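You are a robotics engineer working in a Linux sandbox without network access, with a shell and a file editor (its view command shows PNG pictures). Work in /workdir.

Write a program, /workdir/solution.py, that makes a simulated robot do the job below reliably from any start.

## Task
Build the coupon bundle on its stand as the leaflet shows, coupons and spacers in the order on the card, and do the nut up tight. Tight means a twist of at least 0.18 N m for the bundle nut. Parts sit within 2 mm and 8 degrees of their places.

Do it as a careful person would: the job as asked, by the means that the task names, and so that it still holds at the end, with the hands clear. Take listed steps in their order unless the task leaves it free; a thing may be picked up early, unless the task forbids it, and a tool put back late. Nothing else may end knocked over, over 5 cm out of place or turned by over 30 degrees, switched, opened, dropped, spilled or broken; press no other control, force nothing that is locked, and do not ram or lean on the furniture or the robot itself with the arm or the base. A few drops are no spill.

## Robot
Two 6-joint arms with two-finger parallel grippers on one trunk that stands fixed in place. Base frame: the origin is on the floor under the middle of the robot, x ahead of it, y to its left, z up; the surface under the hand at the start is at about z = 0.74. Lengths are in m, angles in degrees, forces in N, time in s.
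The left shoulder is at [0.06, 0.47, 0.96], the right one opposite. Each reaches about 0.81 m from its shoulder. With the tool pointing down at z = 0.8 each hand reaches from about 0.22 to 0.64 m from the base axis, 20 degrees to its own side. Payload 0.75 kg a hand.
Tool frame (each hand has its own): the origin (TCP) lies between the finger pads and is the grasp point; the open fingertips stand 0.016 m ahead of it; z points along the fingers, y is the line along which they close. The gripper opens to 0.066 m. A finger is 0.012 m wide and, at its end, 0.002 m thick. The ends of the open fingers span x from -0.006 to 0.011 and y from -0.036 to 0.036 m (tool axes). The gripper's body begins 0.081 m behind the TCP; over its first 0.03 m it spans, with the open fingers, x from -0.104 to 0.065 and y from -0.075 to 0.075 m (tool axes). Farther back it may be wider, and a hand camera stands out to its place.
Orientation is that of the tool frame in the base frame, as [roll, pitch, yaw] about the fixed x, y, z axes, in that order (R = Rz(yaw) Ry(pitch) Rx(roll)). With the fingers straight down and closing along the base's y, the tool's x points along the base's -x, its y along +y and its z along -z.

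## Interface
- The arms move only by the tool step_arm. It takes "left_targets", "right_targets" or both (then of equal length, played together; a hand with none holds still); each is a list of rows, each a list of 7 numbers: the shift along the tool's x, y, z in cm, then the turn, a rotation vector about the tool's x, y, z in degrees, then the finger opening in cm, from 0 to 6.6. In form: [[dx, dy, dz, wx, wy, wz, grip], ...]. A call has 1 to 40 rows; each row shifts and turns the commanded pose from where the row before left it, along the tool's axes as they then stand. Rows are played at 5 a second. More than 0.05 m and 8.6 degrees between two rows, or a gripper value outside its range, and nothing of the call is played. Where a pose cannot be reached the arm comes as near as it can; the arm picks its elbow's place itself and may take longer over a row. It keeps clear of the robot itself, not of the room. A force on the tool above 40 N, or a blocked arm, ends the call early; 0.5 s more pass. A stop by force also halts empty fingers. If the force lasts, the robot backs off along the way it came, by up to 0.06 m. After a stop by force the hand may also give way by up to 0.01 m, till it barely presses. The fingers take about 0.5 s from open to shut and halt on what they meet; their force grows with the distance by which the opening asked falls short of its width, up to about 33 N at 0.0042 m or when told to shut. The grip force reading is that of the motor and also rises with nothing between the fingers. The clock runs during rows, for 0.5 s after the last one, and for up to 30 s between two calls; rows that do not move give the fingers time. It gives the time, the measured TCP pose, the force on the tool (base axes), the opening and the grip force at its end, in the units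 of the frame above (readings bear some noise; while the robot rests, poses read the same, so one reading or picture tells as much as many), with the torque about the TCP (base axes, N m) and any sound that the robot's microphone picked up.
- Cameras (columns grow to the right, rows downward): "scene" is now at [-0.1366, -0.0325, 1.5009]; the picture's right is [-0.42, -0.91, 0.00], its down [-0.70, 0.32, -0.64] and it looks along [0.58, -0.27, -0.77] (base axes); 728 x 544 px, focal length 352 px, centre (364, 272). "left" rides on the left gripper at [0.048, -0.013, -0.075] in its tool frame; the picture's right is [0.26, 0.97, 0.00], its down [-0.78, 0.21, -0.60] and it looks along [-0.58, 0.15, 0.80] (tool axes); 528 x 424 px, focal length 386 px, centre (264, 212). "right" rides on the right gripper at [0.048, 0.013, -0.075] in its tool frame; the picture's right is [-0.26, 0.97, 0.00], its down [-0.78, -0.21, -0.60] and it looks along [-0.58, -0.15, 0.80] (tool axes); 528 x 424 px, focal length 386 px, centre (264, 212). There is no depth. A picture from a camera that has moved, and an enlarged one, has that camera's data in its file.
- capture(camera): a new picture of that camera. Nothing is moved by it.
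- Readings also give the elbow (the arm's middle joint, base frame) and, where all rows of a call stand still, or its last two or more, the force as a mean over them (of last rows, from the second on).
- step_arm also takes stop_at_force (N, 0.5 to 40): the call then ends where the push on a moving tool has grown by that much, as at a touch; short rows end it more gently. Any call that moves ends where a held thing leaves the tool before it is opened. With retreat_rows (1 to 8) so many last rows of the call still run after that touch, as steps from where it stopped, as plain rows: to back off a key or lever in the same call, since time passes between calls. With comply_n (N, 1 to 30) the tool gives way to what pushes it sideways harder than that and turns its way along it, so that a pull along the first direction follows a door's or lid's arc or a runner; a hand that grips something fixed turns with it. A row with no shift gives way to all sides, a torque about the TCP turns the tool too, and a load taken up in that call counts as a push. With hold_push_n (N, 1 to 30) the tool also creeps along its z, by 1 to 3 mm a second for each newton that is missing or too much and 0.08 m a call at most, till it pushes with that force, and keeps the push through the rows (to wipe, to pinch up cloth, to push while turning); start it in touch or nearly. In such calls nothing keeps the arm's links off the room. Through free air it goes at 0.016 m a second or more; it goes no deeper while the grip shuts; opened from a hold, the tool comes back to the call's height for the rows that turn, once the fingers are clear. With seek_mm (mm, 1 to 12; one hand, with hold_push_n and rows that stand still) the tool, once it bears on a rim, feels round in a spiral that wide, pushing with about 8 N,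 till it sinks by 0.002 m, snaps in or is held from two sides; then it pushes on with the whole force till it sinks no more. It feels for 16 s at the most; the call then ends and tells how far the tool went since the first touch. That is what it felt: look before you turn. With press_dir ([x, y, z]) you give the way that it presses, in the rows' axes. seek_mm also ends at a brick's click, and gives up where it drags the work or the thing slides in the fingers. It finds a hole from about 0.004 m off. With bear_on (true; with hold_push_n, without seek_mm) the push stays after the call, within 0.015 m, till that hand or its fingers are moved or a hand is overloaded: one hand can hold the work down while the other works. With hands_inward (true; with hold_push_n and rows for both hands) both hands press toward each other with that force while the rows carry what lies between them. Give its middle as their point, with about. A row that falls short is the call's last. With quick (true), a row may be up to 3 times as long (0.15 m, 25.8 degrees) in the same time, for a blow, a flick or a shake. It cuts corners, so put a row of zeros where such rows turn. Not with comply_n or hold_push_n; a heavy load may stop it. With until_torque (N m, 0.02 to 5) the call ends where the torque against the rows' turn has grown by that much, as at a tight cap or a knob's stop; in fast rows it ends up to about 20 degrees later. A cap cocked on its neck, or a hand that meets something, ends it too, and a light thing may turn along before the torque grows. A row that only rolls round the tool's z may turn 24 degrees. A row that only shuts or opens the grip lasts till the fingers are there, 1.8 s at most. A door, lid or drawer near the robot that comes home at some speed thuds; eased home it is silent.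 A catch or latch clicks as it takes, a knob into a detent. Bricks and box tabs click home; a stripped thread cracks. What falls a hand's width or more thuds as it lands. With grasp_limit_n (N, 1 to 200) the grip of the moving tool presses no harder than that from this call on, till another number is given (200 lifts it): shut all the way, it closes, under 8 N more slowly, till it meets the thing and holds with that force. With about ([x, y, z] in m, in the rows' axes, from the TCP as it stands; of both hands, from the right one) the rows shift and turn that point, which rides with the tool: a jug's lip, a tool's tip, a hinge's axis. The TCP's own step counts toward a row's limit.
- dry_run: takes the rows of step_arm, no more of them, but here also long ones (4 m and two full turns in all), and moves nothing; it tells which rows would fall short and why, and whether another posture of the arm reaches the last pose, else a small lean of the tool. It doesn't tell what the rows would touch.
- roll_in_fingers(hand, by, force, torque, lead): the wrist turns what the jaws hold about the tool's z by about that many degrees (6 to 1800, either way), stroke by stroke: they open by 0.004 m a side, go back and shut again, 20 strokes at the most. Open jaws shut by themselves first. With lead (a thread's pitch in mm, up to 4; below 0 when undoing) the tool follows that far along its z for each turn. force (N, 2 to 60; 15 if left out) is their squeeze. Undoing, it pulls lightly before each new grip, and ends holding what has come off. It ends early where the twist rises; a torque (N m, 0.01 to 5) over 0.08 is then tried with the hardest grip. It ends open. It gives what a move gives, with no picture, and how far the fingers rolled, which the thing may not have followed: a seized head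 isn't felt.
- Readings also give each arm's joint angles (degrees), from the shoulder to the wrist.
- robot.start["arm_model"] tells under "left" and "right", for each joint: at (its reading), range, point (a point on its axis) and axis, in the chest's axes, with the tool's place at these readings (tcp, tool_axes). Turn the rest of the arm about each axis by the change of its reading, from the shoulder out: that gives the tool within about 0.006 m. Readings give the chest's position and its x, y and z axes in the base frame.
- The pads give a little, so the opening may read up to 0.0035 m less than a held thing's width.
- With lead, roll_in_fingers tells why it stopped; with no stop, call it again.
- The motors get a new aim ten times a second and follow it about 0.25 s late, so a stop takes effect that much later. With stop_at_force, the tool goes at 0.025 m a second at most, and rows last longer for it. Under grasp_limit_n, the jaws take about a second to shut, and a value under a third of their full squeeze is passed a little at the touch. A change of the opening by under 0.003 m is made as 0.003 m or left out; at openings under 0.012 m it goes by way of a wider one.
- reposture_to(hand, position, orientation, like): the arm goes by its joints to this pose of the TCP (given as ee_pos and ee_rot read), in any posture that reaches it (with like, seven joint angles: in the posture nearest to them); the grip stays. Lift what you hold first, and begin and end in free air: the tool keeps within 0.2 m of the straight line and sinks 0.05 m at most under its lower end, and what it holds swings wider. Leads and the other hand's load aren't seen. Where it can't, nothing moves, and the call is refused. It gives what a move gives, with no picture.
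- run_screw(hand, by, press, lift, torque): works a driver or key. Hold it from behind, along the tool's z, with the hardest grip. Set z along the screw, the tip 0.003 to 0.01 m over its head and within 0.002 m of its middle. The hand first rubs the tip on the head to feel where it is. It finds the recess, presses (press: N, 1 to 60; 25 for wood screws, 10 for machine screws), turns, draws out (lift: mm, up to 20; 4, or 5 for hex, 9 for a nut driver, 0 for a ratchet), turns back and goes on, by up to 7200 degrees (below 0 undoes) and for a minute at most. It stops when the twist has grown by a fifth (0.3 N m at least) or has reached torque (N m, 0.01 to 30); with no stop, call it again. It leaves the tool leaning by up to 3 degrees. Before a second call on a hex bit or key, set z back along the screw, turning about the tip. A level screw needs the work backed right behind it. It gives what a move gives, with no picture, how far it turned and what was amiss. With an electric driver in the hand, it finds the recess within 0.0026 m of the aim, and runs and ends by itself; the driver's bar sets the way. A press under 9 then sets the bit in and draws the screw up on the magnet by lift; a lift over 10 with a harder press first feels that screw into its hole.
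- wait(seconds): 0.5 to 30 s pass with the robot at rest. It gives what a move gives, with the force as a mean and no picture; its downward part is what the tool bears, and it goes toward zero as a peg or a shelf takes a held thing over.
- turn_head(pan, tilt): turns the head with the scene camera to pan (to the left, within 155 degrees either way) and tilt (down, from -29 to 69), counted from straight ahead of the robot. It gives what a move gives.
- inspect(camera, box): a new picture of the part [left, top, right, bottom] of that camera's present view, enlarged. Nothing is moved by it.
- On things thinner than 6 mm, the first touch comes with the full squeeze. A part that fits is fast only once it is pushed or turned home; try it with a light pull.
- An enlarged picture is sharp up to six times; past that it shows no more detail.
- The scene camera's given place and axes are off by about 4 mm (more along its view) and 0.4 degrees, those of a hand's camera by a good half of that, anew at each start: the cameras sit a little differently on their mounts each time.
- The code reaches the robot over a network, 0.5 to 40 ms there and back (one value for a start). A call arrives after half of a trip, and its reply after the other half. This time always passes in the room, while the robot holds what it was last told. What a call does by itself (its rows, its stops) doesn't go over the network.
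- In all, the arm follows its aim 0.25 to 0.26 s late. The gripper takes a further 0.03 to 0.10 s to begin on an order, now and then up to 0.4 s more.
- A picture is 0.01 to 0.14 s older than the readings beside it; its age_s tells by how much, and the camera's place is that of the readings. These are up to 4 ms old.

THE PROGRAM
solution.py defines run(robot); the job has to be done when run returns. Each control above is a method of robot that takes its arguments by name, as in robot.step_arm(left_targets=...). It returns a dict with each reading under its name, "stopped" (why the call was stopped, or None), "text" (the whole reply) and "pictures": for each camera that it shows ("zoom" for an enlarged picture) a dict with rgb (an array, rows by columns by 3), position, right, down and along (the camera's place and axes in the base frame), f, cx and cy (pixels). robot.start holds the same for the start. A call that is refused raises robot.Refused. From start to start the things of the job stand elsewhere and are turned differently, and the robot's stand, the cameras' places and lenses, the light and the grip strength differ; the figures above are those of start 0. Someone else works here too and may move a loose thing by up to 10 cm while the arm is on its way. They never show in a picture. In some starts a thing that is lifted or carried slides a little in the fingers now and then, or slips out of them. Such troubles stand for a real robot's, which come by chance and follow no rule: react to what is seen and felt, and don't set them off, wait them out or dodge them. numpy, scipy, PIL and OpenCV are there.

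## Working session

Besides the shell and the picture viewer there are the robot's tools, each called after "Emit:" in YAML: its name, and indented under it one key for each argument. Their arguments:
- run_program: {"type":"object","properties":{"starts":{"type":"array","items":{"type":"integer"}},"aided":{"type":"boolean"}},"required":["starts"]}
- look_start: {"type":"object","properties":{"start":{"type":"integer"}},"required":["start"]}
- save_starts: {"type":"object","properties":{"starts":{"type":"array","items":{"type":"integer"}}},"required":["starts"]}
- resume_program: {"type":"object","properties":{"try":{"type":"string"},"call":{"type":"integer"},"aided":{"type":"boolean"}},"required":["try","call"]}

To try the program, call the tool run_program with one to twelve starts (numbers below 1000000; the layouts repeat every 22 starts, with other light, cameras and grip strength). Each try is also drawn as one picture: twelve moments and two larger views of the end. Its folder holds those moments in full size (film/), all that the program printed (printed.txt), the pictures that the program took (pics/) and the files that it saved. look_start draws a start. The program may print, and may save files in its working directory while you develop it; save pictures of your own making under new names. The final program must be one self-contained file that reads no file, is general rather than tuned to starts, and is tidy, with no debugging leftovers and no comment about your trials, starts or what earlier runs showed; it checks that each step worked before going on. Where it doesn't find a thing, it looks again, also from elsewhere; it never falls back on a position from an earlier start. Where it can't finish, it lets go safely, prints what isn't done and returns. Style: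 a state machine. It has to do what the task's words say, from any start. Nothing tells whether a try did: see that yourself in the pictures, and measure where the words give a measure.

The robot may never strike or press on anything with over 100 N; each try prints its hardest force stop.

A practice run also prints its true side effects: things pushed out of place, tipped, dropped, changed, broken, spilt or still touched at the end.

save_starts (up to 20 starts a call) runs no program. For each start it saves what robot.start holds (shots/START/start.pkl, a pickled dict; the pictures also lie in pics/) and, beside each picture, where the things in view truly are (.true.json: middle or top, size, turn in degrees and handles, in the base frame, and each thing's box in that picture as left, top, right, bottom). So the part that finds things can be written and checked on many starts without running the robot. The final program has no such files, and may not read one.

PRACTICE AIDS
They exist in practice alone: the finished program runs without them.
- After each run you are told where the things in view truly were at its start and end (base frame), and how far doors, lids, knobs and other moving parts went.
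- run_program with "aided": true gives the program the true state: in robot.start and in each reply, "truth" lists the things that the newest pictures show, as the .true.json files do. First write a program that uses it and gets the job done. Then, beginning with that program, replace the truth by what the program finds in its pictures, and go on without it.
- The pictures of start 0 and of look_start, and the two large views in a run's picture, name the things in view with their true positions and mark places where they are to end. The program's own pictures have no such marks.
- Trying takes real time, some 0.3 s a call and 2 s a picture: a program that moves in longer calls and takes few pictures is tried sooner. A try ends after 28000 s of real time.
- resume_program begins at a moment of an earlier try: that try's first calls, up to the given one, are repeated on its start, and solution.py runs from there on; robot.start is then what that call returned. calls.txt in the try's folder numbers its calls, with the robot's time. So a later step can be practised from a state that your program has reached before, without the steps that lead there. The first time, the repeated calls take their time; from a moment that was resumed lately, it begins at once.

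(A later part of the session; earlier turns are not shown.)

```bash
cd /workdir; cat src/d_survey.py src/e_chain.py
```

```text
# ---------------------------------------------------------------- finding things on the table

# A tint is a colour's lightness, redness and yellowness, in logarithms and counted from the table's.
TINT = np.float32([[1 / 3, 1 / 3, 1 / 3], [1, -1, 0], [0.5, 0.5, -1]]).T
PLATE_TINTS = {'red': (-0.6, 0.89, 0.37), 'orange': (-0.49, 0.51, 0.63), 'brown': (-1.04, 0.28, 0.43), 'gold': (-0.27, 0.11, 0.72),
               'blue': (-0.73, -0.51, -0.88), 'black': (-1.41, -0.09, -0.25), 'silver': (0.13, -0.08, -0.21)}
SPACER_TINTS = {'white': (0.37, -0.07, -0.17), 'gold': (-0.33, 0.11, 0.67), 'grey': (-0.44, -0.1, -0.24)}
STAND_TINT, BOARD_TINT, RACK_TINT, PAPER_TINT = (-0.12, -0.09, -0.2), (-0.84, -0.11, -0.25), (-0.3, -0.33, -0.15), (0.05, -0.05, -0.11)
FLAT = (8, 8, 0.5, 0.5, 0.5, 6)


def unlike(tints, tint, lightness=0.35):
    return norm((np.asarray(tints) - tint) * [lightness, 1, 1], axis=-1)


def likest(tint, table):
    return min(table, key=lambda name: unlike(tint, table[name]))


def morph(mask, *steps):
    """Grows (by a positive number of pixels) or shrinks a mask, step by step."""
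    mask = mask.astype(np.uint8)
    for step in steps:
        disc = cv2.getStructuringElement(cv2.MORPH_ELLIPSE, (2 * abs(step) + 1,) * 2)
        mask = (cv2.dilate if step > 0 else cv2.erode)(mask, disc)
    return mask > 0


class Thing:
    """A loose part. A doubtful one was seen as a patch of colour, but its shape did not fit."""

    def __init__(self, name, shape, frame, doubtful=False):
        self.name, self.shape, self.pose, self.doubtful = name, shape, frame, doubtful
        self.examined = False

    @property
    def round(self):
        return self.shape in (SPACER, NUT)


class Overview:
    """The table from straight above, a millimetre to a pixel, joined from views that share an eye and show the whole or a bit of it."""

    CORNER, SIZE = np.array([0.17, -0.76]), (690, 1300)

    def __init__(self, views, whole):
        self.views, self.eye = views, views[0].eye
        self.x, self.y = np.meshgrid(*(start + MM * np.arange(size) for start, size in zip(self.CORNER, self.SIZE)))
        image, margin = np.zeros((*self.x.shape, 3), np.float32), np.zeros(self.x.shape)
        for view in views:
            pixels = view.pixels(np.dstack([self.x, self.y, np.full(self.x.shape, TABLE)]))
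            inner = np.minimum(pixels, view.size - 1 - pixels).min(-1)
            image[inner > margin] = view.sample(pixels)[inner > margin] @ TINT
            margin = np.maximum(margin, inner)
        image = cv2.GaussianBlur(image, (0, 0), 0.8)
        self.seen = morph((margin > 0) & ~self.covered(views[0].blockers), -4)
        near = self.seen & (self.x < 0.62)
        self.ground = np.median(image[near if near.any() else margin >= 0], axis=0)
        bare = np.float32(self.seen & (unlike(image, self.ground, 0.1) < 0.08))[..., None]
        spread = lambda values: cv2.blur(cv2.blur(values, (81, 81)), (81, 81))
        self.tints = image - self.ground
        self.level = spread(self.tints * bare) / (spread(bare)[..., None] + 0.01)
        self.tints -= self.level
        self.oddness = unlike(self.tints, 0, 0.1)
        self.beyond = self.surroundings() if whole else ~self.seen

    def surroundings(self):
        """What is off the table or stands along its back. A glass shows only as the ring round its bottom."""
        solid = np.uint8(morph((self.oddness > 0.085) | ~self.seen, 3, -2))
        for outline in cv2.findContours(solid, cv2.RETR_LIST, cv2.CHAIN_APPROX_SIMPLE)[0]:
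            if 3000 < cv2.contourArea(outline) < 9000 and cv2.minEnclosingCircle(outline)[1] < 55:
                cv2.fillPoly(solid, [outline], 1)
        labels = cv2.connectedComponents(np.uint8(morph(solid, -11, 10)))[1]
        return np.isin(labels, np.r_[labels[0], labels[-1], labels[:, 0], labels[:, -70:].ravel()]) & (labels > 0)

    def cells(self, points):
        """Where points show in the overview."""
        rays = np.atleast_2d(points) - self.eye
        return np.int32(np.round(((self.eye + rays * (TABLE - self.eye[2]) / rays[:, 2:].clip(None, -MM))[:, :2] - self.CORNER) / MM))

    def cell(self, point):
        return tuple(self.cells(point)[0].clip(0, np.subtract(self.SIZE, 1))[::-1])

    def covered(self, things):
        mask = np.zeros(self.x.shape, np.uint8)
        for shape, frame in things:
            for solid in shape.solids:
                cv2.fillConvexPoly(mask, cv2.convexHull(self.cells(apply(frame, solid.corners))), 1)
        return mask > 0

    def view_of(self, point):
        return max(self.views, key=lambda view: np.minimum(view.pixels(point), view.size - view.pixels(point)).min())

    def patches(self, mask, areas, height):
        """The middle and yaw of each patch whose area (in mm) is in a range, taken as lying at a height, and its outline."""
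        for outline in cv2.findContours(np.uint8(mask), cv2.RETR_EXTERNAL, cv2.CHAIN_APPROX_SIMPLE)[0]:
            if areas[0] < cv2.contourArea(outline) < areas[1]:
                middle, (length, width), yaw = cv2.minAreaRect(outline)
                ray = np.r_[self.CORNER + MM * np.array(middle), TABLE] - self.eye
                x, y, _ = self.eye + ray * (1 + height / ray[2])
                yield upright(x, y, TABLE, yaw + 90 * (width > length)), outline

    def tint_at(self, points):
        view = self.view_of(points.mean(0))
        return np.median(view.sample(view.pixels(points)), axis=0) @ TINT - self.ground - self.level[self.cell(points.mean(0))]

    def back(self):
        """The line, as points (x, y), at which the things along the back of the table begin."""
        starts = np.where(self.beyond & self.seen & (self.x > 0.3), self.x, 1.0).min(1)
        return np.c_[minimum_filter1d(np.where(starts > 0.5, starts, 1.0), 21), self.y[:, 0]]

    def stand(self, shape, expected, fallen):
        """The stand's fit, at a patch of steel or an expected pose. Under a stack, only the ends of its foot show as steel."""
        steel = (unlike(self.tints, STAND_TINT) < 0.1) & ~self.beyond
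        masks = [morph(steel, 4, -10, 6)] + [morph(steel, -3, 40, -37)] * (len(shape.solids) > len(STAND.solids))
        frames = [frame for mask in masks for frame, _ in self.patches(mask, (1700, 9000), FOOT)] + expected

        def best(tilts, spread):
            guesses = lambda frame: [frame @ tilt @ turn('z', yaw) for tilt in tilts for yaw in range(0, 360, 12)]
            fits = [locate(self.view_of(frame[:3, 3] + 0.05 * UP), shape, guesses(frame), 0.025, spread, 6) for frame in frames]
            return max(fits, key=lambda fit: fit.score, default=Fit(np.eye(4)))

        fit = best([np.eye(4)], FLAT)
        if fallen:
            tilts = [shift(0, 0, tilt / 1.7 * MM) @ turn('zxz', (-way, tilt, way)) for tilt in (6, 12, 18) for way in range(0, 360, 45)]
            other = best(tilts + [shift(0, 0, height) for height in (TRAY, RIBS)], (8, 8, 3, 4, 4, 6))
            if other.score > fit.score + 0.06 and is_askew(other.pose):
                return other
        return Fit(upright(*fit.pose[:2, 3], TABLE, yaw_of(fit.pose)), fit.score)

    def trays(self):
        dark = morph((unlike(self.tints, BOARD_TINT) < 0.1) & ~self.beyond, -15, 15)
        green = morph((unlike(self.tints, RACK_TINT, 0.1) < 0.12) & ~self.beyond, -1, 21, -20)
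        return [(shape, frame) for shape, mask in ((BOARD, dark), (RACK, green))
                for frame, _ in self.patches(mask, (12000, 36000), TRAY / 2)]

    def fit_part(self, shape, frame, trays):
        """The fit of a part that lies level at a patch, on the table or on a tray."""
        if shape in (SPACER, NUT):
            guesses = [shift(0, 0, height) @ frame for height in {0, floor_height(trays, frame)}]
            return locate(self.view_of(frame[:3, 3]), shape, guesses, 0.01, FLAT)
        guesses = [shift(0, 0, plate_height(trays, frame)) @ frame @ turn('z', yaw) for yaw in (0, 90)]
        return locate(self.view_of(frame[:3, 3]), shape, guesses, 0.018, FLAT)

    def plates(self, trays, hidden):
        for colour, tint in PLATE_TINTS.items():
            mask = morph((unlike(self.tints, tint) < 0.14) & ~hidden, 2, -5, 3)
            for frame, _ in self.patches(mask, (600, 2400), RIBS):
                fit = self.fit_part(plate_shape(colour), frame, trays)
                frame = fit.pose if fit.score > 0.5 else shift(0, 0, plate_height(trays, frame)) @ frame
                yield Thing(plate_name(colour), plate_shape(colour), frame, fit.score <= 0.5)

    def others(self, trays, hidden):
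        """The spacers, the nut and any plate in odd light, from the patches that nothing else explains."""
        plain = (self.oddness < 0.1) | hidden
        for shape, frame in trays:
            area = self.covered([(shape, frame)])
            usual = np.median(self.tints[area & ~hidden], axis=0) if (area & ~hidden).any() else np.zeros(3)
            alike = (unlike(self.tints, usual, 0) < 0.2) & ((shape is RACK) | (self.tints[..., 0] < usual[0] + 0.12))
            plain |= alike & morph(area, 10)
        for frame, outline in self.patches(morph(~plain, 5, -10, 5), (60, 2400), TRAY):
            area, tints = cv2.contourArea(outline), self.tints[cv2.fillPoly(np.zeros(plain.shape, np.uint8), [outline], 1) > 0]
            colour = likest(np.median(tints, axis=0), PLATE_TINTS)
            sizes = {SPACER: area < 700, NUT: 200 < area < 1400, plate_shape(colour): area > 500}
            fits = {shape: self.fit_part(shape, frame, trays) for shape, plausible in sizes.items() if plausible}
            shape = max(fits, key=lambda shape: fits[shape].score)
            doubtful = fits[shape].score <= 0.5
            if doubtful:
                shape = SPACER if area < 520 else NUT if area < 1000 else plate_shape(colour)
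                tint = np.median(tints[tints[:, 0] >= np.percentile(tints[:, 0], 60)], axis=0)
            else:
                frame, tint = fits[shape].pose, self.tint_at(apply(fits[shape].pose, circle(5.8, shape.height / MM)))
            name = {SPACER: f'{likest(tint, SPACER_TINTS)} spacer', NUT: 'nut'}.get(shape, plate_name(colour))
            height = floor_height(trays, frame) if shape in (SPACER, NUT) else plate_height(trays, frame)
            yield Thing(name, shape, upright(*frame[:2, 3], TABLE + height, yaw_of(frame)), doubtful)

    def hidden(self, things):
        """Where no part could be made out, with some (shape, pose) pairs in the way."""
        hidden = morph(self.beyond | self.covered(things), 3)
        hidden[:25] = hidden[-25:] = True
        return hidden

    def parts(self, trays, hidden):
        plates = list(self.plates(trays, hidden))
        return plates + list(self.others(trays, hidden | morph(self.covered([(plate.shape, plate.pose) for plate in plates]), 3)))


def tray_under(trays, frame):
    above = lambda shape, place: (np.abs(apply(inv(place), frame[:3, 3]))[:2] < shape.corners.max(0)[:2]).all()
    return next((shape for shape, place in trays if above(shape, place)), None)


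def floor_height(trays, frame):
    return TRAY if tray_under(trays, frame) else 0.0


def plate_height(trays, frame):
    return tray_under(trays, frame).height if tray_under(trays, frame) else 0.0


def read_card(view):
    """The parts' names from the foot up, read from the swatches between the card's two red bars, or None."""
    tints = view.image @ TINT
    bars = []
    for outline in cv2.findContours(np.uint8(morph(tints[..., 1] > 0.78, -1, 1)), cv2.RETR_EXTERNAL, cv2.CHAIN_APPROX_NONE)[0]:
        middle, (length, width), angle = cv2.minAreaRect(outline)
        angle = np.radians(wrap(angle + 90 * (width > length), 180))
        if max(length, width) > max(2.5 * min(length, width), 20):
            bars.append((np.array(middle), max(length, width) * np.array([np.cos(angle), np.sin(angle)])))
    for (low, low_bar), (high, high_bar) in itertools.permutations(bars, 2):
        if not (3.2 * norm(low_bar) < low[1] - high[1] < 7 * norm(high_bar) and norm(high_bar - low_bar) < 0.4 * norm(high_bar)):
            continue
        share = np.linspace(0, 1, 15)[:, None]
        share = share / norm(high_bar) / (share / norm(high_bar) + (1 - share) / norm(low_bar))
        middles, across = low + share * (high - low), low_bar + share * (high_bar - low_bar)
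        sample = lambda rows, *at: np.median([view.sample(middles[rows] + k * across[rows]) @ TINT for k in at], axis=0)
        paper = np.repeat(sample(slice(1, None, 2), -0.45, -0.35, 0.35, 0.45), [3] + [2] * 6, axis=0)
        swatches = sample(slice(None), -0.06, 0, 0.06) - paper + PAPER_TINT
        tables = [SPACER_TINTS if row % 2 else PLATE_TINTS for row in range(15)]
        colours = [likest(tint, table) for tint, table in zip(swatches, tables)]
        distinct = len(set(colours[::2])) == len(PLATE_TINTS)
        if distinct and all(unlike(tint, table[colour]) < 0.36 for tint, table, colour in zip(swatches, tables, colours)):
            return [f'{colour} spacer' if row % 2 else plate_name(colour) for row, colour in enumerate(colours)]
    return None


def plate_shape(colour):
    return END_PLATE if colour == 'red' else COUPON


def plate_name(colour):
    return 'red end plate' if colour == 'red' else f'{colour} coupon'


# ---------------------------------------------------------------- arms

MOVING_JOINTS = [0, 1, 3, 4, 5, 6]
DOWN = turn('y', 180)
WIDE = 0.066


class Chain:
    """An arm's six moving joints, as the robot describes them at the start."""

    def __init__(self, model, chest):
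        column = lambda name: np.array(model[name], float)[MOVING_JOINTS]
        self.at, self.limits, self.points = np.radians(column('at')), np.radians(column('range')), column('point') + chest
        self.axes = column('axis') / norm(column('axis'), axis=1)[:, None]
        self.skews = np.array([np.cross(np.eye(3), axis) for axis in self.axes])
        self.tool = pose(Rotation.from_matrix(np.transpose(model['tool_axes'])).as_matrix(), np.add(model['tcp'], chest))
        self.shoulder = self.points[1]
        self.wrist = apply(inv(self.tool), self.points[4])

    @property
    def handedness(self):
        """1 if the last joint counts round the tool's z, -1 if against it."""
        return np.sign(self.axes[5] @ self.tool[:3, 2])

    def forward(self, joints):
        """The tool's pose and its derivative by the joints."""
        angles = (joints - self.at)[:, None, None]
        rotations = np.eye(3) + np.sin(angles) * self.skews + (1 - np.cos(angles)) * self.skews @ self.skews
        frame, axes, points = np.eye(4), [], []
        for rotation, axis, point in zip(rotations, self.axes, self.points):
            axes.append(frame[:3, :3] @ axis)
            points.append(apply(frame, point))
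            frame = frame @ pose(rotation, point - rotation @ point)
        frame = frame @ self.tool
        return frame, np.hstack([np.cross(axes, frame[:3, 3] - np.array(points)), axes]).T

    def solve(self, goal, joints):
        for _ in range(25):
            frame, slopes = self.forward(joints)
            error = difference(goal, frame)
            if np.abs(error).max() < 1e-6:
                break
            step = np.linalg.solve(slopes.T @ slopes + 1e-6 * np.eye(6), slopes.T @ error)
            joints = joints + step * min(1, 0.4 / np.abs(step).max())
        return joints

    def inverse(self, goal):
        """The joints for a pose, with the elbow up."""
        outward = apply(goal, self.wrist) - self.shoulder
        sense, bearing = self.axes[0, 2], np.degrees(np.arctan2(outward[1], outward[0]))
        waist, roll = np.radians([sense * bearing, sense * wrap(bearing - yaw_of(goal @ DOWN))])
        joints = self.solve(goal, np.array([waist, 0.4, 1.2, 0, 1.4, roll]))
        return np.r_[joints[:5], wrap(joints[5], 2 * np.pi)]

    def posture(self, goal, spare=1.0):
        """The joints for a pose if they are within their ranges, with some or nothing to spare, else None."""
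        if not 0.2 < norm(apply(goal, self.wrist) - self.shoulder) < 0.598 - 0.006 * spare:
            return None
        joints, margins = self.inverse(goal), spare * np.array([0.15, 0.03, 0.15, 0.15, 0.15, 0.15])
        within = (np.abs(joints - self.limits.mean(1)) < np.ptp(self.limits, axis=1) / 2 - margins).all()
        found = np.abs(difference(goal, self.forward(joints)[0])).max() < 1e-4
        return joints if found and within and joints[2] > 0.25 * spare and joints[4] > 0.2 * spare else None
```

```bash
cd /workdir; cat src/f_arm.py
```

```text
class Setback(Exception):
    """A step did not work out."""


class Link:
    """The robot's controls, with the latest readings kept."""

    def __init__(self, robot):
        self.robot, self.readings = robot, robot.start

    def call(self, control, **arguments):
        try:
            reply = getattr(self.robot, control)(**arguments)
        except self.robot.Refused as refusal:
            raise Setback(f'{control} was refused: {refusal}') from refusal
        if 'left_ee_pos' in reply:
            self.readings = reply
        return reply

    def picture(self, camera, part=None):
        if part is None:
            return self.call('capture', camera=camera)['pictures'][camera]
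        return self.call('inspect', camera=camera, box=part)['pictures']['zoom']


class Lead:
    """How far each soft joint has to be aimed past its goal: a sag and a friction, learnt while moving, and a load in kg."""

    def __init__(self):
        self.terms = np.radians([[0, 0.25], [-2.15, 1.45], [-2.15, 1.5], [0, 0.15], [0, 0.12], [0, 0.33]])
        self.covariance = np.array([np.diag(np.radians([s, s]) ** 2) for s in (0.1, 0.3, 0.4, 0.05, 0.05, 0.1)])
        self.sense = np.zeros(6)
        self.weights = np.zeros((6, 2))
        self.load = 0.0

    def advance(self, step, levers):
        self.sense = np.clip(self.sense + step / np.radians(0.04), -1, 1)
        self.weights = levers[:, None] * np.c_[np.ones(6), self.sense]
        return (self.terms * self.weights).sum(1) + self.load * levers * np.radians([0, -4.2, -2.4, 0, 0, 0])

    def learn(self, shortfall, travelled):
        drift = np.radians(0.03 + 0.15 * min(travelled, 1)) * np.array([0.5, 2.5, 3, 0.5, 0.5, 0.5])
        for joint in np.nonzero(np.abs(self.sense) == 1)[0]:
            weights, covariance = self.weights[joint], self.covariance[joint] + np.diag([1, 0.3]) * drift[joint] ** 2
            noise = np.radians([0.08, 0.08, 0.15, 0.2, 0.2, 0.2][joint])
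            gain = covariance @ weights / (weights @ covariance @ weights + noise ** 2)
            self.terms[joint] += gain * np.clip(shortfall[joint], -0.012, 0.012)
            self.covariance[joint] = covariance - np.outer(gain, weights @ covariance)
        self.terms[:, 1] = self.terms[:, 1].clip(0, None)


class Arm:
    """One arm with its gripper and camera. Poses are true ones, corrected for the joints' offsets."""

    def __init__(self, link, side):
        start = link.readings
        self.link, self.side = link, side
        self.chain = Chain(start['arm_model'][side], np.array(start['chest position']))
        self.offsets, self.lead = np.zeros(6), Lead()
        self.mount = inv(self.read_pose) @ camera_pose(start['pictures'][side])
        self.lens = View(start['pictures'][side], self.mount)
        self.command, self.in_step = self.read_pose, False
        self.opening = WIDE
        self.sightings = []
        self.rest = shift(0.24, np.sign(self.chain.shoulder[1]) * 0.55, 1.05) @ DOWN

    def reading(self, name):
        return self.link.readings[f'{self.side}_{name}']

    @property
    def read_pose(self):
        return pose(Rotation.from_euler('xyz', self.reading('ee_rot'), degrees=True).as_matrix(), self.reading('ee_pos'))

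    @property
    def joints(self):
        return self.chain.solve(self.read_pose, np.radians(self.reading('joint angles'))[MOVING_JOINTS]) + self.offsets

    @property
    def pose(self):
        return self.chain.forward(self.joints)[0]

    @property
    def width(self):
        return self.reading('gripper_width')

    def posture(self, goal):
        return self.chain.posture(goal)

    def distance(self, frame):
        return norm(frame[:2, 3] - self.chain.shoulder[:2])

    def bearing(self, frame):
        return np.degrees(np.arctan2(*(frame[:2, 3] - self.chain.shoulder[:2])[::-1]))

    # ------------------------------------------------ moving

    def levers(self, joints):
        """The load on each joint: the hand's level distance for shoulder and elbow, else one."""
        frame, slopes = self.chain.forward(joints)
        heights = (slopes[:3].T + np.cross(slopes[3:].T, frame[:3, :3] @ (0.6 * self.chain.wrist)))[:, 2]
        return np.r_[1, np.abs(heights[1:3]), 1, 1, 1]

    def rows_to(self, aim):
        step = difference(aim, self.command)
        count = int(max(norm(step[:3]) / 0.048, norm(step[3:]) / np.radians(8.4))) + 1
        rows = []
        for _ in range(count):
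            shifted, turned = (step / count).reshape(2, 3) @ self.command[:3, :3]
            rows.append([*(100 * shifted), *np.degrees(turned), 100 * self.opening])
            self.command = moved(self.command, step / count)
        return rows

    def play(self, rows, **limits):
        """Plays rows. Tells whether they ran to their end, or else met a torque given as a limit."""
        for first in range(0, len(rows), 40):
            reply = self.link.call('step_arm', **{f'{self.side}_targets': np.array(rows[first:first + 40]).tolist()}, **limits)
            if 'torque grew' in (reply['stopped'] or ''):
                self.command, self.in_step = self.read_pose, False
                return False
            if reply['stopped'] or 'out of reach' in reply['text']:
                self.lose_step()
                raise Setback(f'the {self.side} arm stopped: {reply["stopped"] or "it fell short of a pose"}')
        return True

    def still(self, count):
        return [[0, 0, 0, 0, 0, 0, 100 * self.opening]] * count

    def lose_step(self):
        """Notes that the commanded pose is now known only roughly."""
        joints = self.joints
        self.command = self.chain.forward(joints - self.offsets + self.lead.advance(0, self.levers(joints)))[0]
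        self.in_step = False

    def regain_step(self):
        """Sets the commanded pose anew. The hand has to be in free air."""
        if not self.in_step:
            angles = Rotation.from_matrix(self.command[:3, :3]).as_euler('xyz', degrees=True)
            self.link.call('reposture_to', hand=self.side, position=self.command[:3, 3].tolist(), orientation=angles.tolist(),
                           like=list(self.reading('joint angles')))
            self.in_step = True

    def follow(self, frames, free=True):
        """Goes through these poses, one a row. Only moves in free air teach about the joints."""
        start = joints = self.joints
        rows = []
        for frame in frames:
            before, joints = joints, self.chain.solve(frame, joints)
            lead = self.lead.advance(joints - before, self.levers(joints))
            rows += self.rows_to(self.chain.forward(joints - self.offsets + lead)[0])
        self.play(rows + self.still(1))
        if free and not self.lead.load:
            self.lead.learn(joints - self.joints, np.abs(joints - start).max())

    def trace(self, corners, speed, free=True):
        """Goes through some poses from the present one, with a soft start and end."""
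        corners = [self.pose] + list(corners)
        steps = [difference(after, before) for before, after in zip(corners, corners[1:])]
        ends = np.cumsum([0] + [max(norm(step[:3]) / speed, norm(step[3:]) / np.radians(36), 1e-6) for step in steps])
        ramp = min(3, int(ends[-1] * 5) + 1)
        paces = np.convolve(np.ones(int(ends[-1] * 5) + 1), np.ones(ramp))
        at = np.interp(np.cumsum(paces) / paces.sum() * ends[-1], ends, np.arange(len(ends)))
        legs = np.minimum(at.astype(int), len(steps) - 1)
        self.follow([moved(corners[leg], steps[leg] * (share - leg)) for leg, share in zip(legs, at)], free)

    def line(self, goal, speed=0.08, free=True):
        self.trace([goal], speed, free)

    def settle(self, goal, tolerance, point=(0, 0, 0), tries=5):
        """Corrects the hand till a point that rides with it is within a (level, upright) tolerance."""
        for attempt in itertools.count():
            error = apply(goal, point) - apply(self.pose, point)
            done = norm(error[:2]) < tolerance[0] and abs(error[2]) < tolerance[1]
            if done or attempt == tries:
                return done
            self.line(goal)

    def travel(self, goal, obstacles, load=None, speed=0.2):
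        """Goes to a pose over whatever is in the way. A held (shape, pose in the tool) is carried low and slowly."""
        self.regain_step()
        start, first, last = self.pose, self.joints, self.chain.posture(goal, spare=0)
        if last is None:
            raise Setback(f'a pose is out of the {self.side} arm\'s reach')
        bodies = [(gripper(round(self.width / MM)), np.eye(4))] + ([load] if load else [])
        stride, rise = (0.015, 0.015) if load else (0.03, 0.01)
        frames = []
        for share in np.linspace(0, 1, int(max(apart(goal, start) / stride, np.abs(last - first).max() / 0.2)) + 2):
            frame = pose(self.chain.forward(first + share * (last - first))[0][:3, :3], start[:3, 3] + share * (goal - start)[:3, 3])
            if load and share < 1:
                frame[2, 3] += TABLE + 0.025 - min(apply(frame @ held, shape.corners)[:, 2].min() for shape, held in bodies)
            while frame[2, 3] < 1.05 and min(clearance(shape, frame @ held, obstacles) for shape, held in bodies) < 0.02:
                frame = shift(0, 0, 0.005) @ frame
            frames.append(frame)
        heights, order = np.array([frame[2, 3] for frame in frames]), np.arange(len(frames))
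        heights[0] = max(heights[0], start[2, 3])
        heights = (heights - rise * np.abs(order - order[:, None])).max(1)
        frames = [self.within_reach(shift(0, 0, z - frame[2, 3]) @ frame) for frame, z in zip(frames, heights)]
        self.trace(frames + [goal], speed / 2 if load else speed)

    def arc(self, start, goal):
        """Poses between two of the same lean, along which the joints turn evenly."""
        first, last = self.chain.inverse(start), self.chain.inverse(goal)
        frames = []
        for share in np.linspace(0, 1, int(np.abs(last - first).max() / 0.15) + 2):
            frame = self.chain.forward(first + share * (last - first))[0]
            rotation = turn('z', yaw_of(frame @ inv(start))) @ pose(start[:3, :3])
            wrist = apply(frame, self.chain.wrist)
            wrist[2] = apply(start + share * (goal - start), self.chain.wrist)[2]
            frames.append(shift(wrist) @ rotation @ shift(-self.chain.wrist))
        return frames

    def raised(self, frame, height):
        """A pose lifted by the elbow alone, which spares the shoulder."""
        joints = self.chain.inverse(frame)
        wrist = lambda bend: apply(self.chain.forward(joints - bend * np.eye(6)[2])[0], self.chain.wrist)
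        return shift(wrist(0.1 * height / (wrist(0.1) - wrist(0))[2]) - wrist(0)) @ frame

    def within_reach(self, frame, reach=0.59):
        outward = apply(frame, self.chain.wrist) - self.chain.shoulder
        return shift(-outward * max(1 - reach / norm(outward), 0)) @ frame

    def press(self, kilograms):
        """Bears straight down on what the fingers hold, or stops doing so."""
        self.lead.load = -kilograms
        self.follow([shift(0, 0, -0.5 * MM * np.sign(kilograms)) @ self.pose] * 2, free=False)

    @property
    def wrist_angle(self):
        """The last joint's angle, counted round the tool's own axis."""
        return self.chain.handedness * self.reading('joint angles')[-1]

    @property
    def twist(self):
        """The torque with which the downward hand turns something clockwise, with the wrist's own friction."""
        return self.reading('moment')[2]

    def roll(self, degrees, speed=110, **limits):
        """Turns the tool about its own axis, and tells whether it got there."""
        count = int(5 * abs(degrees) / speed) + 1
        self.command, self.lead.sense[5] = self.command @ turn('z', degrees), np.sign(degrees) * self.chain.handedness
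        return self.play([[0, 0, 0, 0, 0, degrees / count, 100 * self.opening]] * count, **limits)

    def set_fingers(self, opening):
        self.opening = float(np.clip(opening, 0, WIDE))
        self.play(self.still(2))

    # ------------------------------------------------ looking

    def look(self, points=None, blockers=()):
        """A view from the hand's camera, enlarged to the given points if any."""
        tool = self.pose
        part = None if points is None else window(self.lens, apply(inv(tool), points))
        hand = Shape(gripper(round(self.width / MM)).solids[:2], 2.0)
        return View(self.link.picture(self.side, part), tool @ self.mount, [(hand, tool), *blockers])

    def calibrate_camera(self):
        """Finds the camera's true place on the gripper from the fingertips that it sees."""
        view, shape = View(self.link.picture(self.side), self.mount), fingertips(self.width)
        guesses = [shift(-view.eye / norm(view.eye) * depth * MM) for depth in range(-9, 12, 3)]
        fit = locate(view, shape, guesses, 0.008, (6, 6, 8, 0.3, 0.3, 0.3), 5)
        if fit.score > 0.62:
            self.mount = inv(fit.pose) @ self.mount
            self.lens.camera, self.lens.eye = self.mount, self.mount[:3, 3]
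        return fit.score > 0.62


def calibrate_joints(arms, places):
    """Finds the joints' offsets with which all sightings show the stand still at each of its places, and upright unless it is askew."""
    freedoms = np.array([np.ones(6) if is_askew(place) else [1, 1, 0, 0, 0, 1] for place in places])

    def poses(values):
        return [moved(place, step) for place, step in zip(places, freedoms * values[12:].reshape(-1, 6))]

    def misfits(values):
        stands, middle = poses(values), shift(0, 0, 0.06)
        errors = [difference(arm.chain.forward(joints + offsets)[0] @ seen @ middle, stands[place] @ middle)
                  for arm, offsets in zip(arms, values[:12].reshape(2, 6)) for joints, seen, place in arm.sightings]
        doubts = np.r_[np.tile(np.radians([0.6, 0.5, 1.0, 2.0, 3.0, 3.0]), 2), np.tile(np.repeat([0.015, 0.1], 3), len(places))]
        return np.r_[np.ravel(errors / np.repeat([0.7 * MM, np.radians(0.35)], 3)), values / doubts]

    values = np.r_[arms[0].offsets, arms[1].offsets, np.zeros(6 * len(places))]
    for loss in ('soft_l1', 'cauchy'):
        values = least_squares(misfits, values, loss=loss, f_scale=2.5, x_scale=0.01).x
    arms[0].offsets, arms[1].offsets = values[:12].reshape(2, 6)
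    return poses(values)[-1]
```

```bash
cd /workdir; cat src/g_plan.py
```

```text
# ---------------------------------------------------------------- places and grasps

CARRY_HEIGHT = 0.04


class Layout:
    """Where the things on the table are."""

    def __init__(self):
        self.stand, self.back = None, None
        self.stack, self.parts, self.trays = [], [], []

    @property
    def shapes(self):
        return tuple(part.shape for part in self.stack)

    @property
    def bundle(self):
        return loaded_stand(self.shapes)

    @property
    def stack_height(self):
        return FOOT + sum(part.shape.height for part in self.stack)

    def slide(self, offset, around=None):
        """Moves all but the stand by a level offset, by which the head's camera has been found wrong, or only what is around a place."""
        for place in [part.pose[:2, 3] for part in self.parts] + [frame[:2, 3] for _, frame in self.trays] + list(self.back):
            place += offset * (1 if around is None else np.clip((0.3 - norm(place - around)) / 0.18, 0, 1))

    def loose(self, but):
        return [(part.shape, part.pose) for part in self.parts if part is not but]

    def firm(self, but):
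        return [(PLINTH, shift(0, 0, TABLE))] + ([] if but is STAND or self.stand is None else [(self.bundle, self.stand)])

    def obstacles(self, but=None):
        """All that rises above the table and the trays."""
        return self.loose(but) + self.firm(but)

    def in_front(self, points, margin):
        """Whether points keep a margin from the things along the back of the table."""
        x, y, z = np.transpose(points)
        return np.all(x < np.interp(y, self.back[:, 1], self.back[:, 0]) + 0.1 * (z - TABLE) - margin)

    def has_room(self, tool, opening, margin, but, slack=0.0):
        """Whether the gripper keeps a margin from all but one thing, or less by a slack from parts and trays. It may come right down on these."""
        hand = gripper(round(opening / MM))
        points = apply(tool, hand.skeleton)
        return (points[:, 2].min() > TABLE - 2 * MM and self.in_front(points, margin)
                and clearance(hand, tool, self.firm(but)) > margin
                and clearance(hand, shift(0, 0, margin) @ tool, self.trays) > margin - slack - 0.1 * MM
                and clearance(hand, tool, self.loose(but)) > margin - slack)

    def is_free(self, shape, frame, margin, but):
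        return clearance(shape, frame, self.obstacles(but) + self.trays) > margin and not tray_under(self.trays, frame)


class Grasp:
    """A way to hold a thing: which of its like poses is gripped, the tool's pose on that, and where it is put down."""

    def __init__(self, arm, twin, grip, opening, cost, goal=None):
        self.arm, self.twin, self.grip, self.opening, self.cost, self.goal = arm, twin, grip, opening, cost, goal

    def tool(self, frame):
        return frame @ self.twin @ self.grip

    def outlook(self, frame):
        """The pose from which the thing is looked at before it is taken."""
        return self.tool(frame) @ shift(0.015, 0, -0.055)

    def has_room(self, layout, frame, margin, but, slack):
        return (layout.has_room(self.tool(frame), self.opening, margin, but, slack)
                and layout.has_room(self.outlook(frame), WIDE, margin, but))


def grip_pose(lean, low):
    """The tool on a thing at the origin, closing along x and leaning toward -y, with its lowest corner at a height."""
    sine = np.sin(np.radians(lean))
    height = low + (5 - 3.6 * abs(sine)) * abs(sine) * MM
    return shift(0, 0, height) @ turn('z', 90) @ DOWN @ turn('y', -lean) @ shift(-(3.4 + 3.6 * sine) * MM, 0, -16 * MM)


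def middle_grip(lean, shape):
    """The same for a thing that lies on its side or its head: the fingertips reach a little past its middle."""
    return shift(0, 0, shape.height / 2) @ turn('z', 90) @ DOWN @ turn('y', -lean) @ shift(-3.5 * MM, 0, -12 * MM)


def viewpoint(target, yaw, lean, height):
    """The tool's pose at a height above a point that lies in the middle of its camera's view."""
    rotation = turn('z', yaw) @ DOWN @ turn('y', -lean)
    ray, camera = apply(rotation, (-0.48, 0, 0.88)), apply(rotation, (0.048, 0, -0.075))
    return shift(target + ray * (height + camera[2]) / ray[2] - camera) @ rotation


def under_tip(stand):
    """The upright pose of the stand that has the stud's tip at the same place."""
    return upright(*(apply(stand, STAND.height * UP) - STAND.height * UP), yaw_of(stand))


def set_down(stand):
    """The same, on the table."""
    return upright(*under_tip(stand)[:2, 3], TABLE, yaw_of(stand))


def stud_outlook(stand, tool):
    """The pose near a threading pose from which the stud's top shows beside the held part."""
    excess = max(-np.degrees(np.arcsin(tool[2, 0])) - 20, 0)
    return pose(tool[:3, :3], apply(stand, STAND.height * UP)) @ turn('y', excess) @ shift(-0.006, 0, -0.064)


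def strain(arm, frames):
    """How awkward some poses are for an arm. It is infinite if one is out of reach."""
    worst = 0.0
    for frame in frames:
        joints = arm.posture(frame)
        if joints is None:
            return np.inf
        stretch = norm(apply(frame, arm.chain.wrist) - arm.chain.shoulder)
        worst = max(worst, 0.3 * joints[5] ** 2 + 0.5 * joints[3] ** 2 + 50 * max(stretch - 0.56, 0))
    return worst


class Planner:
    """Chooses grasps. Repeated setbacks shuffle the choice a little, so that the next attempt differs."""

    def __init__(self, arms, layout, setbacks):
        self.arms, self.layout, self.setbacks = arms, layout, setbacks
        self.dice = np.random.default_rng(0)

    def ranked(self, grasps, frame, but, slack=0.0):
        """The grasps that are in reach and have room, the best first."""
        for grasp in grasps:
            tool = grasp.tool(frame)
            grasp.cost += strain(grasp.arm, [tool, grasp.outlook(frame)]) + 8 * abs(tool[2, 1]) + len(self.setbacks[1:]) * self.dice.random()
        tight = []
        for grasp in sorted((grasp for grasp in grasps if grasp.cost < np.inf), key=lambda grasp: grasp.cost):
            if grasp.has_room(self.layout, frame, 10 * MM, but, slack):
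                yield grasp
            else:
                tight.append(grasp)
        yield from (grasp for grasp in tight if grasp.has_room(self.layout, frame, 4 * MM, but, slack))

    def grasps(self, part, arm, grip, cost):
        """One grip on each of a part's like poses."""
        sides = [np.eye(4)] + [shift(0, 0, part.shape.height) @ turn('x', 180)] * int(tilt_of(part.pose) > 60 and part.shape is not NUT)
        opening = min(np.ptp(apply(inv(grip), part.shape.corners)[:, 1]) + 14 * MM, WIDE)
        return [Grasp(arm, side @ turn('z', yaw), grip, opening, cost) for side in sides for yaw in range(0, 360, 15 if part.round else 180)]

    def depth(self, part):
        """How high above a part's underside the fingers should end. After a setback, a plate may lie on another one."""
        if part.round:
            return 4 * MM if part.shape is NUT or tilt_of(part.pose) > 10 else MM
        return -3 * MM if part.pose[2, 3] > TABLE + RIBS - 4 * MM and not self.setbacks else 0.3 * MM

    def threading(self, part, slack=0.0):
        """A grasp with which one arm can take a part and put it on the stud, or None."""
        stand, low = self.layout.stand, self.depth(part)
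        if part.shape is NUT:
            grips = [(shift(0, 0, low) @ turn('z', 90) @ DOWN @ shift(0, 0, -16 * MM), 0)]
        elif part.shape is SPACER:
            grips = [(grip_pose(lean, low), lean / 12) for lean in (14, 20, 27, 34, 41, 47)]
        else:
            grips = [(grip_pose(lean, low), abs(lean - 10) / 12) for lean in (-20, -10, 0, 10, 20, 30, 40)]
        grasps = []
        for arm, (grip, cost) in itertools.product(self.arms, grips):
            tools = [stand @ shift(0, 0, z) @ grip for z in (0.13, max(self.layout.stack_height, 0.05))]
            cost += strain(arm, tools + [stud_outlook(stand, tools[0])])
            grasps += self.grasps(part, arm, grip, cost) if cost < np.inf else []
        return next(self.ranked(grasps, part.pose, part, slack), None)

    def relay(self, part, slack):
        """A grasp with which a part can be put down where a threading grasp gets at it, or None."""
        layout, grasps = self.layout, []
        leans = (-25, -10, 5, 20, 33, 45) + (60, 75, 90, 135, -60, -75, -90, -135) * int(part.round and tilt_of(part.pose) > 30)
        spots_on_part = [np.eye(4)] + [shift(x * MM, 0, 0) @ turn('z', 90) for x in (0, -15, 15) if not part.round]
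        for arm, lean, where in itertools.product(self.arms, leans, spots_on_part):
            grip = grip_pose(lean, self.depth(part)) if abs(lean) <= 45 else middle_grip(lean, part.shape)
            if abs(lean) <= 90 or tilt_of(part.pose) > 120:
                grasps += self.grasps(part, arm, where @ grip, abs(lean - 10) / 12 + 100 * abs(where[0, 3]))
        spots = [upright(x, y, TABLE) for x in np.arange(0.31, 0.53, 0.04) for y in np.arange(-0.4, 0.41, 0.04)]
        spots.sort(key=lambda spot: apart(spot, part.pose) + apart(spot, layout.stand))
        spots = [spot for spot in spots if layout.is_free(END_PLATE, spot, 0.035, part) and apart(spot, layout.stand) > 0.15]
        for grasp in itertools.islice(self.ranked(grasps, part.pose, part, slack), 8):
            near = [spot for spot in spots if 0.3 < grasp.arm.distance(spot) < 0.5]
            tipped = self.tipped(part.shape, grasp.grip)
            for spot, yaw in itertools.product(near[:9:2], (0, 45, -45, 90, -90, 180)):
                level = spot @ turn('z', grasp.arm.bearing(spot) + yaw - yaw_of(tipped @ grasp.grip @ DOWN))
                tools = [shift(0, 0, z) @ level @ tipped @ grasp.grip for z in (4 * MM, 0.04)]
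                if strain(grasp.arm, tools) < np.inf and layout.has_room(tools[0], grasp.opening, 10 * MM, part):
                    if self.threading(Thing(part.name, part.shape, level)):
                        grasp.goal = level @ tipped
                        return grasp
        return None

    @staticmethod
    def tipped(shape, grip):
        """The pose on the table in which a part is let go so that the hand leans by 45 degrees at most. From there it falls flat."""
        lean = np.degrees(np.arctan2(grip[1, 2], -grip[2, 2]))
        frame = turn('x', np.clip(lean, -45, 45) - lean)
        return shift(0, 0, -apply(frame, shape.corners)[:, 2].min()) @ frame

    def taking(self, part):
        """The best way to take a part and whether it is a sure one. The last resort disregards trays and other parts."""
        for slack in (0.0, 3 * MM, 7 * MM, np.inf):
            grasp = self.threading(part, slack) or self.relay(part, slack)
            if grasp:
                break
        return grasp, slack == 0

    def work_spots(self):
        """Free places for the stand between the two arms, the roomiest first."""
        spots = [upright(x, y, TABLE, -90) for x in (0.255, 0.27, 0.29, 0.31, 0.33) for y in np.arange(-0.06, 0.061, 0.02)]
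        room = lambda spot: min([apart(part.pose, spot) for part in self.layout.parts] + [0.15])
        spots.sort(key=lambda spot: 0.5 * abs(spot[1, 3]) + 0.3 * abs(spot[0, 3] - 0.3) - room(spot))
        return [spot for spot in spots if self.layout.is_free(STAND, spot, 0.015, STAND)]

    def handover_spots(self, arm):
        """Free places near the other arm to which an arm can swing the stand, the nearest to it first."""
        other, waist = self.arms[self.arms[0] is arm], shift(arm.chain.shoulder)
        spots = [waist @ turn('z', angle) @ inv(waist) @ set_down(self.layout.stand) for angle in range(-90, 91, 2)]
        spots = [spot for spot in spots if spot[0, 3] > 0.25 and other.distance(spot) < 0.51]
        return [spot for spot in sorted(spots, key=other.distance) if self.layout.is_free(STAND, spot, 0.015, STAND)]

    def can_carry(self, grasp, spot):
        """Whether a grasp gets the stand to a spot. Far out, the shoulder holds its weight but cannot raise it."""
        arm, stand = grasp.arm, set_down(self.layout.stand)
        first, last = (arm.raised(grasp.tool(frame), CARRY_HEIGHT) if strain(arm, [grasp.tool(frame)]) < np.inf else frame for frame in (stand, spot))
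        if strain(arm, [first, last, grasp.outlook(spot)]) > 5:
            return False
        if arm.distance(stand) > 0.5 and arm.posture(last)[1] < arm.posture(first)[1] - 0.01:
            return False
        return all(self.layout.has_room(frame, 30 * MM, 10 * MM, STAND) for frame in arm.arc(first, last)[::2] + [grasp.tool(spot)])

    def carrying(self):
        """A grasp on the stud that brings the stand to a work spot, or else within the other arm's easy reach."""
        grasps = [Grasp(arm, turn('z', yaw), grip_pose(lean, 0.105), 26 * MM, lean / 12)
                  for arm, lean, yaw in itertools.product(self.arms, (0, 12, 22, 30, 38, 45), range(0, 360, 15))]
        grasps = list(itertools.islice(self.ranked(grasps, self.layout.stand, STAND), 40))
        for spots in (dict.fromkeys(self.arms, self.work_spots()[:4]), {arm: self.handover_spots(arm)[:3] for arm in self.arms}):
            for grasp in grasps:
                grasp.goal = next((spot for spot in spots[grasp.arm] if self.can_carry(grasp, spot)), None)
                if grasp.goal is not None:
                    return grasp
        return None

    def pushing(self, parts):
        """A place for both fingertips behind an end of the stand's foot, from which they push it along and away from some parts."""
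        layout, grasps = self.layout, []
        for way, length in itertools.product((0, 180), (0.13, 0.09)):
            along_foot = lambda share: layout.stand @ turn('z', way) @ shift(share * length, 0, 0) @ turn('z', -way)
            goal = along_foot(1)
            if all(layout.is_free(STAND, spot, 3 * MM, STAND) for spot in (along_foot(0.7), goal)):
                cost = 30 * abs(goal[1, 3]) - 60 * min([apart(part.pose, goal) for part in parts] + [length])
                grasps += [Grasp(arm, turn('z', way), shift(-0.06, 0, 0) @ turn('z', -90) @ grip_pose(lean, 4 * MM), 0.034, cost + lean / 12, goal)
                           for arm in self.arms for lean in (22, 32, 42)]
        return next((grasp for grasp in self.ranked(grasps, layout.stand, None)
                     if strain(grasp.arm, [grasp.tool(grasp.goal)]) < np.inf and grasp.has_room(layout, grasp.goal, 4 * MM, STAND, 0.0)), None)
```

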